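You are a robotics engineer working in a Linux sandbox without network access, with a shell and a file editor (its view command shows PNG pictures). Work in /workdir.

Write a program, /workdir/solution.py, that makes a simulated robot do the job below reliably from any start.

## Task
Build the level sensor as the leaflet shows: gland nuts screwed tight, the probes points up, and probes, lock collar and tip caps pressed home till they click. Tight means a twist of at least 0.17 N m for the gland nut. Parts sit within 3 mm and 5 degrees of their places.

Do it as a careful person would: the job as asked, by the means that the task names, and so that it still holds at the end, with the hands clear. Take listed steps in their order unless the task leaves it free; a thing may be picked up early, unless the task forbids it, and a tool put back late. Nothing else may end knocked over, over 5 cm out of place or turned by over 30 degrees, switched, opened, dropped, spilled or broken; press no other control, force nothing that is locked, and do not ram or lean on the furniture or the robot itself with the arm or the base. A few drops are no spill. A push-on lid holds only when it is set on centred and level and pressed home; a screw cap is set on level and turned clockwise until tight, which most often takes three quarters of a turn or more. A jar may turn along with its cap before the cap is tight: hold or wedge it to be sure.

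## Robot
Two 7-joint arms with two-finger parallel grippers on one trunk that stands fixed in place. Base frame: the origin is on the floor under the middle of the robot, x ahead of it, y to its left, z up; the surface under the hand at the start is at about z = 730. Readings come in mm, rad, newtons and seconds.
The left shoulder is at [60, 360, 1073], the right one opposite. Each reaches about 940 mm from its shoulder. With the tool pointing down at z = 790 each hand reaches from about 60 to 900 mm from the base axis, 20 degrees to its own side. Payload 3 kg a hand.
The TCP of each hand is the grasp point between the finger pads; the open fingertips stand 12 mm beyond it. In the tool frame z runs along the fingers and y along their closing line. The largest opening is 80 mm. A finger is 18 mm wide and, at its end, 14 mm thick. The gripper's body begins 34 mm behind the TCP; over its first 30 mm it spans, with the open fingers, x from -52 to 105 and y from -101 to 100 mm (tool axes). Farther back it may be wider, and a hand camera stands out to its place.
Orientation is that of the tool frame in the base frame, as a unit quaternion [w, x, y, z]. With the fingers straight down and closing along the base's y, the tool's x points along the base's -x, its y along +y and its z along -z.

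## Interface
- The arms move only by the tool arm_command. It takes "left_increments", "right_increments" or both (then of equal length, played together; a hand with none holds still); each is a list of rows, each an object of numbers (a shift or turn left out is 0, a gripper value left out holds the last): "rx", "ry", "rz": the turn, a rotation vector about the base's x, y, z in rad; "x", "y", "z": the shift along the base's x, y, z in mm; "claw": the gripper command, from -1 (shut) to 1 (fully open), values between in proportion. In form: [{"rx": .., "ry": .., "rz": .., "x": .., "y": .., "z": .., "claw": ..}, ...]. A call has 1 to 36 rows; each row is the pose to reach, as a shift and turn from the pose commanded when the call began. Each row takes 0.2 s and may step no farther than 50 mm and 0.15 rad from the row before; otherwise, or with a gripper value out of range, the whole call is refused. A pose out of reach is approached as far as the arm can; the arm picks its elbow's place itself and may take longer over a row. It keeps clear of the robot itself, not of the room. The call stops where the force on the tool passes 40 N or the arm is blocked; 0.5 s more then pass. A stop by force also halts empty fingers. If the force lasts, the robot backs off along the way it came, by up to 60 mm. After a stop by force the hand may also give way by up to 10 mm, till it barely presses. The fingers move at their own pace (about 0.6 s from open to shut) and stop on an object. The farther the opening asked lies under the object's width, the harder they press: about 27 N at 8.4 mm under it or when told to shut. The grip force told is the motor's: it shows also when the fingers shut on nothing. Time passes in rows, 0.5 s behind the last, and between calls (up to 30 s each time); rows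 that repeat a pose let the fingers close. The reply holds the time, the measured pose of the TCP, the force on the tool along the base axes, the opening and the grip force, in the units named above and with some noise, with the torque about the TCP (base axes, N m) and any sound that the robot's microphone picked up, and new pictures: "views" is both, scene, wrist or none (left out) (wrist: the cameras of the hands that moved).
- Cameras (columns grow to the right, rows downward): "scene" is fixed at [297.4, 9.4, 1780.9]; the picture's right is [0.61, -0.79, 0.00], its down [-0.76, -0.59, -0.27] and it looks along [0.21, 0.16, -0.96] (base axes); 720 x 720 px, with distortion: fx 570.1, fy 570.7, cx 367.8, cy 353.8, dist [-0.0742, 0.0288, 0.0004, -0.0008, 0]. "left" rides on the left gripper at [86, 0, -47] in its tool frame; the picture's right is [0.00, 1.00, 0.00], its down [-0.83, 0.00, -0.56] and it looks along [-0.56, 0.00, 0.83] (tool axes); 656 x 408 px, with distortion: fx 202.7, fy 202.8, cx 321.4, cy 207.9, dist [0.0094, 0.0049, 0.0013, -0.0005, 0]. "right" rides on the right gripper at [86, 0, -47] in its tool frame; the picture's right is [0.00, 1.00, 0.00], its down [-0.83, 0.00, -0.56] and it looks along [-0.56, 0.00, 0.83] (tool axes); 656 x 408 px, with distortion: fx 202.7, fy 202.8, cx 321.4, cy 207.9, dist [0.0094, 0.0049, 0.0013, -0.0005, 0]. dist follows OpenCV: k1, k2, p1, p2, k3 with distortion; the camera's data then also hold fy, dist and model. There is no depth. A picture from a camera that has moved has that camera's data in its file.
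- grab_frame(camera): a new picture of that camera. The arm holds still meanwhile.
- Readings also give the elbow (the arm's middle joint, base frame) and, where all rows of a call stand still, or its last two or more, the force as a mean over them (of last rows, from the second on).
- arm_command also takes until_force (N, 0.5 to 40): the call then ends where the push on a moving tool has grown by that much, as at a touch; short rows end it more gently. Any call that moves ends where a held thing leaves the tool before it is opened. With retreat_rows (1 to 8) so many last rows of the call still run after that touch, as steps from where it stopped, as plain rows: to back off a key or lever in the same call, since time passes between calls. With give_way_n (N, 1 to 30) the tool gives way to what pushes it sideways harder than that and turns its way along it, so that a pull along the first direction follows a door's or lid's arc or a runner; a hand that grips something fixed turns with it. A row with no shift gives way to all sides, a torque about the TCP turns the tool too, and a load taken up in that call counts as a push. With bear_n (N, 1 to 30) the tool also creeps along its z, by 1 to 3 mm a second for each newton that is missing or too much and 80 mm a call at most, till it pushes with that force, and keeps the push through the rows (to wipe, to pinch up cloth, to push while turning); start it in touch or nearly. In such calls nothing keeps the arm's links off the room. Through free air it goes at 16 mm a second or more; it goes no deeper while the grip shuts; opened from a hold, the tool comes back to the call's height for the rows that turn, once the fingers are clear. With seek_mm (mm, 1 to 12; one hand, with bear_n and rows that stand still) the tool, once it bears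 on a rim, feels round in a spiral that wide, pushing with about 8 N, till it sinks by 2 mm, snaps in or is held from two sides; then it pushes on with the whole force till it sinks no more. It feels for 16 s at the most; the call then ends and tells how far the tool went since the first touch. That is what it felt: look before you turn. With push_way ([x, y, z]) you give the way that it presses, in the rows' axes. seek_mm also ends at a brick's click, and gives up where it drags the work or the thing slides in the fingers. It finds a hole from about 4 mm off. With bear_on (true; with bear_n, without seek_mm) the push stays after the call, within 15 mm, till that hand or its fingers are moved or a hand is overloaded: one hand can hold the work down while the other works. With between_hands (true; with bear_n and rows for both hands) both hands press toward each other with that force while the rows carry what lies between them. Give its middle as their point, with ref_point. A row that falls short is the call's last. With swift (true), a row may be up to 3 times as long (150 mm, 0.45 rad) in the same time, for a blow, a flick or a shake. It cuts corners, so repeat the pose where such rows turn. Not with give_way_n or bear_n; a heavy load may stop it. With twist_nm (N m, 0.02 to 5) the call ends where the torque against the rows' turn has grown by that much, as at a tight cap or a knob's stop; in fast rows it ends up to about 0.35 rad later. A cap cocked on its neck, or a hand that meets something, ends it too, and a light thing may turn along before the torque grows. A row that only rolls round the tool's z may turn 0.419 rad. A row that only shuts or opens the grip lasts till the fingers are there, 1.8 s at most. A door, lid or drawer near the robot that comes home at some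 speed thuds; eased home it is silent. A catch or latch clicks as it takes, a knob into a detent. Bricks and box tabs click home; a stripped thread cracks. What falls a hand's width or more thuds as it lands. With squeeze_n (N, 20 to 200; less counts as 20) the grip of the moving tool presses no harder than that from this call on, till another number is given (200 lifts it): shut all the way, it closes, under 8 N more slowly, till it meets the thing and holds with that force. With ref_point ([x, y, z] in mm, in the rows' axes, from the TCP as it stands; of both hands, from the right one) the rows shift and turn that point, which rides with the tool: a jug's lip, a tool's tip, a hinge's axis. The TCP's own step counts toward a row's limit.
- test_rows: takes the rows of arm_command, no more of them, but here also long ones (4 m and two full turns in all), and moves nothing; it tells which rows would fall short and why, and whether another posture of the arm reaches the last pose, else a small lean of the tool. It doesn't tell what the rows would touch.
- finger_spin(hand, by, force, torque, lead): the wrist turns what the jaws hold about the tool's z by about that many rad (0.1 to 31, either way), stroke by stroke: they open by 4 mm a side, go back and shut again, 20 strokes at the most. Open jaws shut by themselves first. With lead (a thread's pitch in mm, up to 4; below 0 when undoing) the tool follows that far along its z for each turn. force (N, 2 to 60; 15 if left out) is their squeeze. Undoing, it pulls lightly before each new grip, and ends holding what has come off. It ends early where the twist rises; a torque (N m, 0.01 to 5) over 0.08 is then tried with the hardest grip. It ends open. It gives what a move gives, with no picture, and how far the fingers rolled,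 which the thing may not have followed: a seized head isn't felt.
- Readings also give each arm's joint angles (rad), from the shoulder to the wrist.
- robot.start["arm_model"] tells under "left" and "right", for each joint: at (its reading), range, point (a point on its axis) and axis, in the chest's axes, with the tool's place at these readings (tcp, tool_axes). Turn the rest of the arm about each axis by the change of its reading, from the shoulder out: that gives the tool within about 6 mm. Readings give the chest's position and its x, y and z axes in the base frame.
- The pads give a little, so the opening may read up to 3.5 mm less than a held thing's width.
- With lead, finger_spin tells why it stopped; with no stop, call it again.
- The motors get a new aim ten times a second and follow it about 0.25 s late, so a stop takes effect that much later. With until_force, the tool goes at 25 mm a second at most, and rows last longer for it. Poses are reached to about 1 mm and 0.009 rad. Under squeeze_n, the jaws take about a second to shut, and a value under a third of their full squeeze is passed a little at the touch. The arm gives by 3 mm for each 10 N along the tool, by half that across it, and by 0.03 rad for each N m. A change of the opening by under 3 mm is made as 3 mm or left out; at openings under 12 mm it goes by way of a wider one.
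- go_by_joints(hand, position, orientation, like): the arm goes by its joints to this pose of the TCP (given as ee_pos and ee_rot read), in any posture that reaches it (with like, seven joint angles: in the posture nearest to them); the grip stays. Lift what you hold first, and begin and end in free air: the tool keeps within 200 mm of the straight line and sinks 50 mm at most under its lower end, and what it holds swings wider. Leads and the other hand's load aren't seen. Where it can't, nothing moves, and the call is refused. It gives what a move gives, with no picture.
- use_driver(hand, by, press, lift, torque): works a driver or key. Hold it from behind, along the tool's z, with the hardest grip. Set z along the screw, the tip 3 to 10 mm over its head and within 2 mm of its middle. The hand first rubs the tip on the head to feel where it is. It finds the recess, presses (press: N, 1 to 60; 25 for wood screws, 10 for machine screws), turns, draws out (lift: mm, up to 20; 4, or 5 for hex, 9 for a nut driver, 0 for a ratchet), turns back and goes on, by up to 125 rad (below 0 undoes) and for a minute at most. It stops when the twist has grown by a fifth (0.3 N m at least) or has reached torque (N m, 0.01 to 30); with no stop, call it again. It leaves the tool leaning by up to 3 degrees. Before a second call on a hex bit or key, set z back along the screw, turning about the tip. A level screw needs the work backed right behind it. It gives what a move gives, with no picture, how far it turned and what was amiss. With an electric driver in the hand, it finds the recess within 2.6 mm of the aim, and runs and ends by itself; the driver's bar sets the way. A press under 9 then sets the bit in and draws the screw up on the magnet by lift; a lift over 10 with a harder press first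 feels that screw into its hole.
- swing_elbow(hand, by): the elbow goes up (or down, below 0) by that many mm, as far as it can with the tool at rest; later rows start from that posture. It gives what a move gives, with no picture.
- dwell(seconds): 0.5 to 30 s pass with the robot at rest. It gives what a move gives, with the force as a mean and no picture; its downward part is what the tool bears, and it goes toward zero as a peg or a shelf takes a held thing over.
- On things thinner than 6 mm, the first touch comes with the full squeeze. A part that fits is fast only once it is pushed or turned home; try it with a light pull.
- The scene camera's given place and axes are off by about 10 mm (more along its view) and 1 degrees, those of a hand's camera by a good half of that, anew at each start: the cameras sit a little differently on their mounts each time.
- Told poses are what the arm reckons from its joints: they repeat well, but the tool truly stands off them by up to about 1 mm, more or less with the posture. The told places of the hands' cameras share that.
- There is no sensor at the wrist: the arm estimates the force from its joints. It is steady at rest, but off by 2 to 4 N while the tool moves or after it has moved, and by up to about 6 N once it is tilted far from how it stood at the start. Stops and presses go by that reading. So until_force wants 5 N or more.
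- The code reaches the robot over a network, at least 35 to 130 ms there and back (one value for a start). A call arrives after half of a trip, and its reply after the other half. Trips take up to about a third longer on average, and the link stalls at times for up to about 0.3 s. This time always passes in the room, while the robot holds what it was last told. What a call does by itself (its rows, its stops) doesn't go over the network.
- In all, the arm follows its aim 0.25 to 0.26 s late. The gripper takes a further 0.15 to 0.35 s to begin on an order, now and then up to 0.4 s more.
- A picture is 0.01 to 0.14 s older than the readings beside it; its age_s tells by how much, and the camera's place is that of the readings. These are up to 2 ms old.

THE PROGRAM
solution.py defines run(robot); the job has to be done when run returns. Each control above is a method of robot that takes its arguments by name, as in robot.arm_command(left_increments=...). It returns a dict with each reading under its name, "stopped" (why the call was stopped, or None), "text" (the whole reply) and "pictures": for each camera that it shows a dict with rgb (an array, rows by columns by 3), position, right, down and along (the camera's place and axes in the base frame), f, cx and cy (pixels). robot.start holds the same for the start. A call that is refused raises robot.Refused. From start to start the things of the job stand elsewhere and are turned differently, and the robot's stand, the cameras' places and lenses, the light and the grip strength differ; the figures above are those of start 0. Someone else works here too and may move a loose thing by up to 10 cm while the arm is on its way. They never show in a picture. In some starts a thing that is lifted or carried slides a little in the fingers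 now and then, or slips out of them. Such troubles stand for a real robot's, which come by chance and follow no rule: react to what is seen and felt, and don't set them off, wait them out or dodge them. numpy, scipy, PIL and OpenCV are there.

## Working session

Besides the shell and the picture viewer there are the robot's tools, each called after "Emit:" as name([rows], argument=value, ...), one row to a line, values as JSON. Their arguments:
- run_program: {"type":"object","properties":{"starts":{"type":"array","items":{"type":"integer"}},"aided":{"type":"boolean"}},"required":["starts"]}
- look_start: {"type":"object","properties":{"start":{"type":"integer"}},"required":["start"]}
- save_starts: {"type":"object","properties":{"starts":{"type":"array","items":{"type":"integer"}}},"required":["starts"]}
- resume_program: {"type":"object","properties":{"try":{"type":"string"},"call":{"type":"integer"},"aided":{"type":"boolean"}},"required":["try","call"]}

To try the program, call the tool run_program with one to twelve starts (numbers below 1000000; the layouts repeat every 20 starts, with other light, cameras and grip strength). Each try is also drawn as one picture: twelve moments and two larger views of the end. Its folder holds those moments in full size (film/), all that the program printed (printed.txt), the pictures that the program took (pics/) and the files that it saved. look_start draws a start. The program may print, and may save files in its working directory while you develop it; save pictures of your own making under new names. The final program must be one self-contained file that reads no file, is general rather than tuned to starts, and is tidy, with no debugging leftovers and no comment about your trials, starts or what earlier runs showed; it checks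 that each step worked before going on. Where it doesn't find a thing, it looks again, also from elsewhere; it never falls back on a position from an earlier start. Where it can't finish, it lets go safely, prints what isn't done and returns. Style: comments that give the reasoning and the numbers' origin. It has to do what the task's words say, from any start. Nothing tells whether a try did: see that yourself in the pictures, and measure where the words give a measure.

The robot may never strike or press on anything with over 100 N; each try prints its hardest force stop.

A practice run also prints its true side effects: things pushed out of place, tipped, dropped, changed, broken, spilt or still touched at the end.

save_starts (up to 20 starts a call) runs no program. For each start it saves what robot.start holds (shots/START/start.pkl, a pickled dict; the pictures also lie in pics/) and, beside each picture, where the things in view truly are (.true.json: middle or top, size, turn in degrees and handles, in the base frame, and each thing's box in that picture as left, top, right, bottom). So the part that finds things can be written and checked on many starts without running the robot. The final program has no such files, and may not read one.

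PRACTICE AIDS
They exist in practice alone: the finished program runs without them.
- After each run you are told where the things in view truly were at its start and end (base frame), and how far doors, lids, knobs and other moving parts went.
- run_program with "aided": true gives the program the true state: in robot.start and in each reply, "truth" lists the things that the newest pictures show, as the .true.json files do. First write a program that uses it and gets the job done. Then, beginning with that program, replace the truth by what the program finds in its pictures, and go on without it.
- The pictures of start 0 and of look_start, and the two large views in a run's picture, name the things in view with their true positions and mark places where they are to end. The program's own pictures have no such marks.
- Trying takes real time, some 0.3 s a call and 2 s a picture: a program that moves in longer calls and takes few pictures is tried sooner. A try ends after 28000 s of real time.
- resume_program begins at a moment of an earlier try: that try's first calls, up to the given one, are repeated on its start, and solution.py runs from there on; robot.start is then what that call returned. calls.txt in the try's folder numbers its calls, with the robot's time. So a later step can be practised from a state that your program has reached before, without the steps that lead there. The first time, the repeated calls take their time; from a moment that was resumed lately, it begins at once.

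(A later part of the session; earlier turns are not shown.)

```bash
cd /workdir; cat src/50_hand* src/60_survey*
```

```text
# ---------------------------------------------------------------------------
# The hands.
# ---------------------------------------------------------------------------

class Mishap(Exception):
    """Something went wrong that another go may put right."""


class Link:
    """The robot, its newest readings, and the count of click fits that have taken and still hold."""

    def __init__(self, robot):
        self.robot, self.reading, self.clicks = robot, robot.start, 0

    def call(self, control, **arguments):
        try:
            self.reading = getattr(self.robot, control)(**arguments)
        except self.robot.Refused as refusal:
            raise Mishap(f'the robot refused a move: {refusal}') from None
        heard = str(self.reading.get('heard', ''))
        self.clicks += heard.count('snap') - heard.count('pop')
        return self.reading['stopped']


# One way to do something: the stance to go to, one that has to be in reach from
# there, the opening to arrive with and the width that the fingers will shut on.
Choice = namedtuple('Choice', 'cost stance then gap width', defaults=(None, None, None))


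class Hand:
    WIDE = 80.
    SPAN = 712.   # from the shoulder to the wrist; the stretched arm makes 719

    def __init__(self, link, scene, side):
        self.link, self.scene, self.side = link, scene, side
        self.leftward = 1 if side == 'left' else -1
        self.shoulder = np.array(link.reading['chest position']) + (60, 360 * self.leftward, 0)
        self.rest = np.array([330., 90 + 470 * self.leftward, 1100.])   # out of the other hand's way
        self.easy_joints = list(link.reading[side + '_joint angles'])
        self.lens = Lens(link.reading['pictures'][side])
        self.margin = 30.   # until the camera is calibrated, things may stand 15 mm off
        self.load = self.grip = self.load_width = None   # the part in the fingers and its pose in tool axes
        self.misses = 0                                  # how often it has missed its seat in this grip

    @property
    def tool(self):
        w, *xyz = self.link.reading[self.side + '_ee_rot']
        return pose_of(self.link.reading[self.side + '_ee_pos'], Rotation.from_quat([*xyz, w]).as_matrix())

    @property
    def gap(self):
        return self.link.reading[self.side + '_finger_gap']

    @property
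    def push(self):
        return self.link.reading[self.side + '_ft_force'][2]

    @property
    def stance(self):
        tool = self.tool
        yaw = bearing(tool[:3, 1]) - 90
        lean = np.degrees(np.arctan2(-tool[:3, 2] @ heading(yaw), -tool[2, 2]))
        return self.wound(Stance(tool[:3, 3], yaw, lean))

    @property
    def load_points(self):
        if not self.load:
            return ()
        shape = self.load.shape
        return carry(self.grip, slab(shape.length, shape.width, (0, shape.height), step=8))

    def twist(self, stance):
        """How far the last joint is from the middle of its range, which runs 164 degrees each way."""
        return wrap(stance.yaw - bearing(stance.place - self.shoulder) + 45 * self.leftward)

    def wound(self, stance):
        """The same pose, with the whole turns of its yaw as the wrist has them."""
        return stance._replace(yaw=bearing(stance.place - self.shoulder) - 45 * self.leftward + self.twist(stance))

    def strain(self, stance):
        """A cost for stances near the limits of the arm or the room. The wrist is 207 mm
        behind the TCP and 88 mm aside; upper arm and forearm are 327 and 393 mm long."""
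        pose = stance.pose
        along = pose[:3, 2]
        wrist = stance.place - 207 * along - self.shoulder
        aside = wrist - (wrist @ along) * along
        wrist -= 88 * aside / np.linalg.norm(aside)
        span, twist = np.linalg.norm(wrist), abs(self.twist(stance))
        if not 200 < span < self.SPAN or twist > 150 or not self.scene.within_room(carry(pose, HAND_CORNERS)):
            return np.inf
        # With the elbow up, the wrist bends only one way from straight: down and toward the robot.
        dip = np.degrees(np.arccos(wrist[2] / span) + np.arccos((span ** 2 + 393 ** 2 - 327 ** 2) / (786 * span)))
        bend = along @ frame(yaw=bearing(wrist), tilt=dip + 12)[:3, 0]
        return 0.5 * max(span - self.SPAN + 25, 0) + 0.02 * twist + 0.2 * max(twist - 120, 0) + 100 * max(0.1 - bend, 0)

    def rows(self, path):
        start, last, rows = self.tool, np.zeros(3), []
        for stance in path:
            turn = Rotation.from_matrix(stance.pose[:3, :3] @ start[:3, :3].T).as_rotvec()
            if np.linalg.norm(turn - last) > np.pi:   # past half a turn, the vector would jump
                turn *= 1 - 2 * np.pi / np.linalg.norm(turn)
            last = turn
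            rows.append(dict(zip(('x', 'y', 'z', 'rx', 'ry', 'rz'), [*(stance.place - start[:3, 3]), *turn])))
        return rows

    def send(self, rows, **options):
        """Play rows. With until_force, tells whether they ended at a touch; any other stop is a mishap."""
        rows = [{name: float(value) for name, value in row.items()} for row in rows]
        stopped = self.link.call('arm_command', **{self.side + '_increments': rows}, **options)
        upset = stopped and 'until_force' not in options
        if self.load:
            self.load.pose = self.tool @ self.grip
            if upset:
                self.link.call('dwell', seconds=1.5)   # for the fingers to close, if they are empty
            if not self.shut_on(self.load_width):
                lost, self.load = self.load, None
                self.scene.lose(lost)
                raise Mishap(f'the {lost.shape.name} slipped out of the fingers')
        if upset:
            raise Mishap(f'the {self.side} arm was stopped: {stopped}')
        return bool(stopped)

    def shut_on(self, width):
        return abs(self.gap + 0.5 - width) < 2   # the pads give by about 0.5 mm

    def open(self, gap):
        if abs(self.gap - gap) > 1.5:
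            self.send([{'claw': min(gap, self.WIDE) / 40 - 1}])

    def take(self, part, width):
        self.send([{'claw': -1}])
        if not self.shut_on(width):
            found = self.gap
            self.open(max(found, width) + 8)
            raise Mishap(f'the fingers shut to {found:.1f} mm, which is not the {part.shape.name}')
        grip = inverse(self.tool) @ part.pose
        if part.shape is not HEAD and abs(grip[1, 2]) < 0.5:   # flat pads centre a thing and turn it parallel
            grip = frame((grip[0, 3], 0, grip[2, 3]), tilt=np.degrees(np.arctan2(grip[0, 2], grip[2, 2])))
        self.load, self.grip, self.load_width, self.misses = part, grip, width, 0
        part.pose = self.tool @ grip

    def release(self):
        self.load = None
        self.open(self.load_width + 9)

    def follow(self, goal, pace=40.):
        """Go straight to a stance. `pace` is the mm of a row."""
        while True:
            askew = int(abs(self.tool[2, 1]) > 0.015)   # after a knock, the first row only levels the hand
            path = [self.stance] * askew + path_through([self.stance, self.wound(goal)], pace, 7.5)
            rows = self.rows(path[:35])
            self.send(rows + rows[-1:])
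            if len(path) <= 35:
                return

    def settle(self, miss):
        """Shift till miss() is nought. The arm falls short of a small step, so it may take some goes."""
        for _ in range(3):
            if np.linalg.norm(miss()) > 0.3:
                self.send([dict(zip('xyz', miss()))] * 2)

    def rise(self, by):
        if by > 0.1:
            self.send([{'z': z} for z in spread(0, by, 15)[1:]])

    def lower(self, by, force, pace=4.):
        """Go straight down till the push has grown by `force`; tells whether it did."""
        return by > 0.1 and self.send([{'z': -z} for z in spread(0, by, max(pace, by / 35))[1:]], until_force=force)

    def route(self, goal, gap, room):
        """Up, across and down, no higher than the things on the way call for."""
        start, goal = self.stance, self.wound(goal)
        inner = [start, goal]
        if abs(goal.yaw - start.yaw) > 20:   # a hand that leans far can't swing round, nor one near a wall
            inner = [end._replace(lean=np.clip(end.lean, -35, 35)) if abs(end.lean) > 36 else end for end in inner]
            if not all(self.scene.within_room(carry(step.pose, HAND_CORNERS)) for step in path_through(inner, 30, 10)):
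                inner = [end._replace(place=np.r_[np.clip(end.place[:2], *self.scene.table + ((0, 220), (-220, -220))),
                                                  end.place[2]]) for end in inner]
        corners = [start] + [end for end in inner if end is not start and end is not goal] + [goal]
        load = self.load_points
        height = 8 + max(start.place[2] + room.lift(start, [self.gap, (self.gap + gap) / 2, gap], load),
                         *(step.place[2] + room.lift(step, [gap], load) for step in path_through(corners, 10, 4)))
        return [start] + [corner.raised(max(height - corner.place[2], 0)) for corner in corners] + [goal]

    def reaches(self, corners):
        rows = self.rows(path_through(corners, 150, 40)[:36])
        rows = [{name: float(value) for name, value in row.items()} for row in rows]
        return 'fall short' not in self.link.robot.test_rows(**{self.side + '_increments': rows})['text']

    def travel(self, choices, untangled=False):
        """Go by the cheapest of the choices that the arm can follow through, and return it."""
        room = Clearance(self.scene, self.margin, [self.load])
        choices = sorted((each for each in choices if each.cost < np.inf), key=lambda each: each.cost)
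        for choice in choices[:15]:
            gap = choice.gap or self.gap
            corners = self.route(choice.stance, gap, room)
            if not self.reaches(corners + [self.wound(choice.then or choice.stance)]):
                continue
            self.rise(corners[1].place[2] - corners[0].place[2])
            self.open(gap)
            for corner in corners[2:-1]:
                self.follow(corner)
            if corners[-2].place[2] > corners[-1].place[2]:
                self.follow(corners[-1], 14)   # so slowly that a hit would stay under 100 N
            return choice
        if choices and not untangled:
            self.untangle()
            return self.travel(choices, untangled=True)
        raise Mishap(f'the {self.side} arm found no way to where it has to go')

    def untangle(self):
        """Get back to a posture like the first. The move may sag by 50 mm, and the leaflet is 265 mm high."""
        height = TABLE + 340 + (self.load.shape.size if self.load else 0) / 2
        self.rise(height - self.stance.place[2])
        if self.stance.place[2] > height - 20:
            self.link.call('go_by_joints', hand=self.side, position=[*map(float, self.rest[:2]), float(height + 30)],
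                           orientation=[0, 0, 1, 0], like=self.easy_joints)

    def park(self):
        if apart(self.stance.place, self.rest) > 20:
            self.travel([Choice(abs(yaw), Stance(self.rest, yaw, 0)) for yaw in (0, -45, 45)])

    def look(self):
        picture = self.link.robot.grab_frame(camera=self.side)['pictures'][self.side]
        return View(picture, self.lens, self.tool, self.gap)

    def look_round(self, target, count, rise=25., without=()):
        """Pictures of a place from different sides, as near as the surroundings allow. `rise` is
        the least height of the TCP over it."""
        gap, load = self.gap if self.load else self.WIDE, self.load_points
        room, blocking = Clearance(self.scene, self.margin, [self.load]), self.scene.relief(2, [self.load, *without])
        choices = []
        for yaw, ahead in itertools.product(range(0, 360, 15), (130, 70, 25, -20, -70)):
            stance = Stance(target + heading(yaw) * ahead + UP * rise, yaw, 0)
            stance = self.wound(stance.raised(max(room.lift(stance, [gap], load) + 9, 0)))
            sight = carry(stance.pose, (86, 0, -47)) - target
            slant = np.degrees(np.arctan2(86 - ahead, sight[2]))
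            hidden = blocking.depth_of(target + np.linspace(0.15, 1, 60)[:, None] * sight) > 0
            # Near is good, and so is a slant of 30 degrees: it shows top and side, in the picture's middle.
            cost = 0.3 * np.linalg.norm(sight) + abs(slant - 30) + 80 * hidden + self.strain(stance)
            choices.append(Choice(cost, stance, gap=gap))

        views, yaws = [], []
        for _ in range(count):
            def further_cost(yaw):
                return sum(1.5 * max(75 - abs(wrap(yaw - used)), 0) for used in yaws) + 0.1 * abs(yaw - self.stance.yaw)
            chosen = self.travel([each._replace(cost=each.cost + further_cost(each.stance.yaw)) for each in choices])
            yaws.append(chosen.stance.yaw)
            views.append(self.look())
        return views


# ---------------------------------------------------------------------------
# Taking stock: cameras, boards, leaflet and loose parts.
# ---------------------------------------------------------------------------

def balance_white(view):
    """Set the camera's gains by the green of the table."""
    chart = Chart((600, 200), 200, 8)
    pixels = view.project(np.dstack([chart.xy, np.full(chart.xy.shape[:2], TABLE)]))
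    colours = np.stack([sample(view.raw[..., i], pixels) for i in range(3)], -1)[sample(view.clear_of(), pixels) > 0]
    green = colours[colours[:, 1] > colours[:, ::2].max(1)]
    if len(green) < 100:
        raise Mishap('the table is not in sight')
    view.lens.gain = TABLE_RGB / np.median(green, 0)
    view.balance()


def find_boards(views):
    """The board of the probes, on the left, and that of the sleeves."""
    chart, masks = Chart((600, 200), 750, 5), [view.clear_of() for view in views]
    layer = chart.of('wood', TABLE + BOARD_HEIGHT, views, masks) - chart.of('table', TABLE, views, masks)
    found = chart.peaks(lambda yaw: chart.patch(layer, yaw, 260, 250, 20), np.arange(-32, 33, 4), 250, 2)
    if found[1][0] < 0.6:   # a board on the bare table would score 2
        raise Mishap('the two boards are not in sight')
    return [Part(shape, frame((*place, TABLE), yaw))
            for shape, (_, place, yaw) in zip((ROD_BOARD, SLEEVE_BOARD), sorted(found, key=lambda peak: -peak[1][1]))]


def find_leaflet(scene, views):
    """At each height the sheet is a white line, further back the higher it is; under and over it there is none."""
    chart, masks = Chart((750, 250), 450, 8), [view.clear_of() for view in views]
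    layers = {z: chart.of('white', TABLE + z, views, masks, unseen=0.4) for z in (-15, 15, 70, 130, 190, 248, 280)}

    def score(yaw):
        total = 0
        for z, layer in layers.items():
            back = z * np.tan(np.radians(LEAFLET_LEAN))
            line = chart.cover(layer, yaw, 8, 420, back)
            beyond_ends = 8 * chart.cover(layer, yaw, 8, 480, back) - 7 * line
            total = total + (line - beyond_ends if 0 < z < LEAFLET.height else -line)
        return total

    _, place, yaw = chart.peaks(score, np.arange(-45, 46, 3), 100)[0]
    fit = scene.fit(Part(LEAFLET, frame((*place, TABLE), yaw)), views, (15, 15, 0, 0, 0, 4), masks,
                    reaches=(10, 6, 4, 3, 3))
    if fit.score < 0.25:
        raise Mishap('the leaflet is not in sight')
    return fit.part


def calibrate(plank, views):
    """Find the camera's true mount and the board's true place at once: only the right mount puts the
    board in the same place from all sides, and the pads where they are. Returns the board's pose."""
    def placed(x):
        return plank.pose @ frame(x[6:9], x[9])

    def outlines(x, view):
        pads = [block((-9, 9), side * (view.gap / 2 + np.array([0.1, 9.2])), (-5.5, 9.3)) for side in (-1, 1)]
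        return ([(view.project(carry(placed(x), plank.shape.solids[0][0]), x[:6]), 'wood')]
                + [(view.project(carry(view.tool, pad), x[:6]), 'black') for pad in pads])

    x, on_edges = adjust(outlines, (6, 6, 9, 0.8, 0.8, 0.8, 12, 12, 1, 3), views,
                         [view.clear_of(fingers=False) for view in views], reaches=(24, 14, 8, 4, 2, 2))
    if on_edges < 0.55:
        raise Mishap(f'the outline of the {plank.shape.name} does not fit')
    views[0].lens.mount = x[:6]
    return plank.pose @ frame((x[6], x[7], 0), x[9])


def with_gland_ahead(head, views):
    """The head's body is the same both ways round; the black cable gland tells its ends apart."""
    ways = [head.pose, head.pose @ frame(yaw=180)]
    blackness = []
    for pose in ways:
        body, gland = Part(HEAD, pose).solids[:2]
        seen = [np.zeros(0)]
        for view in views:
            zone = np.zeros(view.light.shape, np.uint8)
            view.paint(zone, gland, 1)
            seen.append(view.look('black')[zone * view.clear_of([body]) > 0])
        seen = np.concatenate(seen)
        blackness.append(seen.mean() if len(seen) > 40 else 0.2)
    if abs(blackness[0] - blackness[1]) < 0.13:
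        raise Mishap('the cable gland is not in sight')
    return ways[np.argmax(blackness)]


class Tabletop:
    """Where the bare table is, for finding room to put things."""

    def __init__(self, scene, views, head):
        self.scene, self.chart = scene, Chart((600, 250), 800, 5)
        self.cells = np.dstack([self.chart.xy, np.zeros(self.chart.xy.shape[:2])])
        solids = scene.solids()
        green = self.chart.of('table', TABLE, views, [view.clear_of(solids) for view in views]) > 0.5
        inner = self.chart.xy[cv2.erode(np.uint8(green), np.ones((5, 5))) > 0]   # 10 mm in, and free of specks
        self.corners = np.percentile(inner, (0.3, 99.7), 0) + ((-10,), (10,))
        under_things = Relief([solid for part in scene.parts if part.shape.small or part is head
                               for solid in part.solids], 25).at(self.cells) > TABLE
        self.bare = cv2.morphologyEx(np.uint8(green | under_things), cv2.MORPH_CLOSE, np.ones((3, 3))) > 0

    def room(self, without):
        """For each cell, how far it is to the end of the bare table, and to anything that stands up."""
        top = self.scene.relief(3, without).at(self.cells)
        return [self.chart.step * cv2.distanceTransform(np.uint8(free), cv2.DIST_L2, 5)
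                for free in (self.bare & (top <= TABLE), top <= TABLE + BOARD_HEIGHT)]

    def least_along(self, layer, yaw, length):
        """The least value of the layer along a line through each cell."""
        half = length / 2 / self.chart.step
        line = np.zeros((2 * int(half) + 3,) * 2, np.uint8)
        ends = [tuple(int(round(int(half) + 1 + side * half * value)) for value in heading(yaw)[1::-1])
                for side in (-1, 1)]
        return cv2.erode(layer, cv2.line(line, *ends, 1))
```

```bash
cd /workdir; sed -n 1,290p src/70_job*
```

```text
# ---------------------------------------------------------------------------
# The job.
# ---------------------------------------------------------------------------

STANDOFF = 22.   # over a grip, for the last look
HOVER = 2.5      # over the mouth of a hole, between tries
ROUNDS = 10      # goes at one step; turning a part over takes some of them

# A probe finds its hole from 1.2 mm off, the other parts from more. These rings leave no place farther than that.
SEARCH = [(0, 0)] + [radius * heading(yaw)[:2] for radius, count in ((1.7, 6), (3.3, 10))
                     for yaw in np.arange(count) * 360 / count]


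def carrying(grip, pose, yaw):
    """The stance that holds a part with this grip upright at the place of `pose`."""
    lean = np.degrees(np.arctan2(grip[0, 2], -grip[2, 2]))
    return Stance(pose[:3, 3] - Stance(np.zeros(3), yaw, lean).pose[:3, :3] @ grip[:3, 3], yaw, lean)


class Job:
    def __init__(self, robot):
        self.link, self.scene = Link(robot), Scene()
        self.hands = self.left, self.right = [Hand(self.link, self.scene, side) for side in ('left', 'right')]
        self.hand = self.head = self.tabletop = None
        self.built = {}       # seat: part, for all that is threaded onto the head
        self.tight = set()    # the seats of the nuts that have been screwed tight
        self.done = []
        self.rooms = []       # the clearances round the work, with a tight and a wide margin
        self.fresh = None     # pictures of the work, while nothing has touched it since
        self.round = 0
        self.chance = np.random.default_rng(0)

    def persist(self, step, *arguments):
        """Have goes at a step till it tells that it is done."""
        for self.round in range(ROUNDS):
            try:
                if step(*arguments):
                    return True
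            except Mishap as mishap:
                print(f'Trying again: {mishap}.')
        return False

    def turn_to(self, hand):
        """Only one hand is over the table at a time."""
        if hand is not self.hand:
            self.hand, self.fresh = hand, None
        (self.right if hand is self.left else self.left).park()
        return hand

    def hand_for(self, place):
        """The nearer hand; the right one takes a wider share, as the boards stand left of the middle."""
        return self.right if apart(place, self.right.shoulder) < apart(place, self.left.shoulder) + 90 else self.left

    # -- Finding things ------------------------------------------------------

    def overlook(self):
        """A picture from each hand, high over its half of the table. Each further go looks from elsewhere."""
        aside, views = 50 * heading(100 * self.round) * min(self.round, 1), []
        for hand, y in sorted(zip(self.hands, (420, -130)), key=lambda pair: pair[0] is not self.hand):
            hand.travel([Choice(0, Stance(aside + (400, y, 1110), 0, 0), gap=Hand.WIDE)])
            views.append(hand.look())
        return views

    def survey(self):
        scene = self.scene
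        scene.boards, scene.parts = [], []
        overviews = self.overlook()
        for view in overviews:
            balance_white(view)
        scene.boards = find_boards(overviews)
        scene.parts = [find_leaflet(scene, overviews)]

        views = overviews[:]
        for hand, plank, slots in zip((self.right, self.left), scene.boards[::-1], (SLEEVE_SLOTS, ROD_SLOTS)):
            self.turn_to(hand)
            scene.parts += [Part(shape, plank.pose @ frame(place, 90)) for shape, *place in slots]
            close = hand.look_round(plank.middle, 4, rise=175 + 15 * self.round, without=scene.parts + [plank])
            scene.move_board(plank, calibrate(plank, close))
            hand.margin = 12.
            views += close
            if hand is self.right:
                for shape, count in ((NUT, 3), (COLLAR, 1), (CAP, 3)):
                    self.gather(shape, plank.middle, 240, close, count)
        scene.parts[0] = find_leaflet(scene, overviews)
        between = (scene.boards[0].middle + scene.boards[1].middle) / 2
        self.head = (self.gather(HEAD, between, 400, views, 1) or [self.search(HEAD, between)])[0]
        self.head.pose = frame((*self.head.foot[:2], TABLE), bearing(self.head.pose[:, 0]))
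        self.tabletop = Tabletop(scene, views, self.head)
        scene.table = self.tabletop.corners
        return True

    def gather(self, shape, middle, reach, views, count):
        """Add to the scene up to `count` things of this shape that it doesn't hold yet."""
        scene, found = self.scene, []
        spots = scene.spots(shape, middle, reach, views, 2 * count + 1)
        spots += [[Part(shape, part.pose)] for part in scene.astray if part.shape is shape and part.stands_tall]
        for fit in sorted((scene.best(guesses, views) for guesses in spots), key=lambda fit: -fit.score):
            known = any(np.linalg.norm(fit.part.middle - part.middle) < 0.4 * (shape.width + part.shape.width)
                        for part in scene.parts if part.shape is not LEAFLET)
            if fit.score > SEEN and not known and len(found) < count:
                found.append(fit.part)
                scene.parts.append(fit.part)
        return found

    def search(self, shape, near):
        """Look for a thing round the place where it was last, and then all over the table."""
        scene, overviews = self.scene, self.overlook()
        for plank, rough in zip(scene.boards, find_boards(overviews)):   # the boards are loose, too
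            fit = scene.fit(rough, overviews, (8, 8, 0, 0, 0, 3), [view.clear_of() for view in overviews], reaches=(8, 4, 2, 2))
            if fit.score > SEEN and np.abs(fit.part.solids[0] - plank.solids[0]).max() > 5:
                scene.move_board(plank, fit.part.pose)

        (front, right), (_, left) = np.clip(scene.table, (300, -450), (1200, 1000))
        grid = itertools.product((front + 120, front + 360), spread(right + 130, left - 130, 250))
        for place in [near[:2]] + sorted(grid, key=lambda place: apart(place, near)):
            place = np.array([*place, TABLE + 10])
            try:
                views = self.turn_to(self.hand_for(place)).look_round(place, 3, rise=140 + shape.size / 2)
            except Mishap:
                continue
            for part in self.gather(shape, place, 160 + shape.size / 2, views, 1):
                if shape is HEAD or self.examine(part):
                    scene.astray = [other for other in scene.astray if other.shape is not shape]
                    return part
                scene.parts.remove(part)
        raise Mishap(f'no {shape.name} is to be seen')

    def examine(self, part):
        """Measure from close by how a part lies; tells whether it is there."""
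        shape, scene = part.shape, self.scene
        top = part.middle + UP * part.stands_tall * (shape.height / 2 - 40)
        extent = np.ptp(part.solids[0][:, :2], axis=0).max()
        views = self.turn_to(self.hand_for(part.middle)).look_round(
            top, 3 if shape.round else 2, rise=25 + 30 * part.stands_tall + extent / 3, without=[part])
        guesses = [part] + sum(scene.spots(shape, part.middle, 30, views, 1, [part]) if shape.small else [], [])
        fit = scene.best(guesses, views, [part])
        there = fit.score > SEEN and apart(fit.part.middle, part.middle) < 35
        if there:
            part.pose = fit.part.pose
        return there

    def spare(self, shape):
        """The part of this shape to take next: the nearest to the work of those that have given the least trouble."""
        return min((part for part in self.scene.parts if part.shape is shape and part not in self.built.values()),
                   key=lambda part: (part.tries, apart(part.middle, self.head.foot)), default=None)

    def locate(self, shape):
        """A spare part, freshly measured. One that has gone astray comes first, as it may lie in the way."""
        astray = [part for part in self.scene.astray if part.shape is shape]
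        part = self.spare(shape)
        if astray or not part:
            return self.search(shape, astray[0].middle if astray else self.head.foot)
        if self.examine(part):
            return part
        self.scene.lose(part)
        return self.locate(shape)

    # -- Keeping track of the work -------------------------------------------

    def move_work(self, pose):
        change = pose @ inverse(self.head.pose)
        slight = apart(pose[:3, 3], self.head.foot) < 1.5 and abs(bearing(change[:, 0])) < 1
        for part in self.built.values():
            if not (slight and part.shape is PROBE):   # their points are measured better by themselves
                part.pose = change @ part.pose
        self.head.pose = pose

    def track(self, views):
        """Measure the head and the probes' points anew; tells whether the head is about where it was."""
        fit = self.scene.fit(self.head, views, (3, 3, 0, 0, 0, 2))
        if fit.score < SEEN:
            return False
        self.move_work(fit.part.pose)
        for part in self.built.values():
            if part.shape is PROBE and len(views) > 1:
                fit = self.scene.fit(part, views, (0.3, 0.3, 0.5, 0.3, 0.3, 0), pivot=frame(part.foot),
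                                     reaches=(3, 2, 2))
                part.pose = fit.part.pose if fit.score > 0.25 else part.pose
        return True

    def find_work(self):
        """Search for the head after someone has moved it."""
        work, self.scene.parts = self.scene.parts, [part for part in self.scene.parts if part is not self.head]
        try:
            found = self.search(HEAD, self.head.middle)
        finally:
            self.scene.parts = work
        if abs(wrap(bearing(found.pose[:, 0]) - bearing(self.head.pose[:, 0]))) > 90:
            found.pose = found.pose @ frame(yaw=180)
        self.move_work(frame((*found.foot[:2], TABLE), bearing(found.pose[:, 0])))

    def inspect(self):
        if not self.fresh:
            work = [self.head, *self.built.values()]
            top = max(solid[:, 2].max() for part in work for solid in part.solids)
            views = self.hand.look_round(np.array([*self.head.foot[:2], top - 15]), 2, rise=70, without=work)
            if not self.track(views):
                self.find_work()
                raise Mishap('the sensor head was not where it had been')
            if not self.built:
                self.head.pose = with_gland_ahead(self.head, views)
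            self.fresh = views
        return self.fresh

    def mouth(self, seat):
        """The pose of a part as its foot meets the work."""
        pose = self.head.pose @ frame((seat.stud * PITCH, 0, seat.mouth))
        if seat.foot < 70:
            return pose
        points = {other.stud: carry(part.pose, (0, 0, PROBE.height))
                  for other, part in self.built.items() if other.shape is PROBE}
        middle = points[seat.stud] if seat.shape.round else np.mean(list(points.values()), 0)
        return frame((*middle[:2], pose[2, 3]), bearing(points[1] - points[-1]))

    def is_in(self, part, seat):
        """Whether a part has gone a good way into its seat."""
        mouth = self.mouth(seat)[:3, 3]
        return (apart(part.foot, mouth) < 5 and tilt_of(part.pose) < 12
                and -4 < part.foot[2] - TABLE - seat.foot < 0.75 * (seat.mouth - seat.foot))

    def found_in(self, seat, views):
        """The part that the pictures show in a seat, home or not."""
        known = [part for part in self.scene.parts if part.shape is seat.shape and part is not self.hand.load
                 and apart(part.foot, self.mouth(seat)[:3, 3]) < 20]
        guesses = [Part(seat.shape, frame(UP * (z - seat.mouth)) @ self.mouth(seat))
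                   for z in spread(seat.foot, (seat.foot + 3 * seat.mouth) / 4, 8)[:5]]
        masks = self.scene.masks(guesses[0], views, known)
        fits = [self.scene.fit(guess, views, (1, 1, 2, 1, 1, 1), masks, reaches=(4, 3, 2, 2)) for guess in guesses]
        fit = max(fits, key=lambda fit: fit.score + 0.08 * (fit is fits[0]))
        self.built.pop(seat, None)
        if fit.score < SEEN * 0.7 or not self.is_in(fit.part, seat):
            return None
        self.scene.parts = [part for part in self.scene.parts if part not in known] + [fit.part]
        self.scene.astray = [part for part in self.scene.astray if part.shape is not seat.shape]
        self.built[seat] = fit.part
        return fit.part

    def is_home(self, part, seat):
        clicks_due = sum(other.fastening == 'click' for other in self.built)
        fast = {'lay': True, 'screw': seat in self.tight, 'click': self.link.clicks >= clicks_due}[seat.fastening]
        return fast and part.foot[2] - TABLE - seat.foot < 2.5 and tilt_of(part.pose) < 4

    # -- Picking up ----------------------------------------------------------

    def holds_on(self, part):
        """All the ways to put the pads on a part, as (cost, stance, width between the pads)."""
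        shape, tilt = part.shape, tilt_of(part.pose)
        if not shape.round:
            along = part.pose[:3, 0]
            slides = (0, -8, 8) if shape is HEAD else (0, -8, 8, *np.outer((-1, 1), (0.25, 0.32)).ravel() * shape.length)
            for yaw, lean, slide in itertools.product(bearing(along) + np.array([0, 180]), (0, -15, 15), slides):
                stance = Stance(carry(part.pose, (slide, 0, shape.hold)), yaw, lean)
                yield abs(slide) + abs(lean), stance.shifted(-4 * stance.pose[:3, 2]), shape.width
            return

        upright = not 8 < tilt < 172
        yaws = np.arange(0, 360, 10) if upright else bearing(part.axis) + np.array([0, 180])
        for yaw, lean, slide in itertools.product(yaws, (0, -12, -20, 12, 24, 36), (0,) if upright else (0, -3, 3, -6, 6)):
            along = Stance(part.middle, yaw, lean).pose[:3, 2]
            hold = part.middle + part.axis * (slide - (shape.hold - shape.height / 2) * (part.axis @ along))
            yield 1.5 * abs(slide) + 0.4 * abs(lean), Stance(hold - 4 * along, yaw, lean), shape.width
        if shape.small and abs(tilt - 90) < 15:   # by its ends, to get it away from what it lies against
            for yaw, slide in itertools.product(bearing(part.axis) + np.array([90, 270]), (0, -3, 3, -6, 6)):
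                yield 60 + abs(slide), Stance(part.middle + heading(yaw) * slide + 4 * UP, yaw, 0), shape.height

    def plan_grips(self, part, seat):
        shape, hand = part.shape, self.hand
        # The fingertips have to get past the widest line of a round thing, and 2.5 mm past the top of any.
        lowest = part.solids[0][:, 2].max() - 2.5
        ways = [part, part.end_for_end()] if shape.reversible else [part]
        choices, put_costs = [], {}
        for penalty, slack, margin in ((0, 6, 4), (12, 4, 2), (30, 2.5, 1)):
            room = Clearance(self.scene, margin, [part])
            for cost, stance, width in self.holds_on(part):
                gap = min(width + 2 * slack, Hand.WIDE)
                lift = max(room.lift(stance, [width, gap]), 0)
                stance = stance.raised(lift)
                if lift > 7 or stance.place[2] - 12 > lowest or hand.strain(stance) == np.inf:
                    continue
                if seat:
                    grips = [inverse(stance.pose) @ way.pose for way in ways]
                    key = tuple(np.round([*grips[0][:3, 2] * 10, *grips[0][:3, 3] / 5]))
                    if key not in put_costs:
                        put_costs[key] = min(self.put_cost(seat, grip) for grip in grips)
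                    cost += put_costs[key]
                cost += penalty + 1.5 * lift + hand.strain(stance) + self.chance.uniform(0, 1 + 3 * self.round)
                choices.append(Choice(cost, stance.raised(STANDOFF), stance, gap, width))
        return choices

    def put_cost(self, seat, grip):
```

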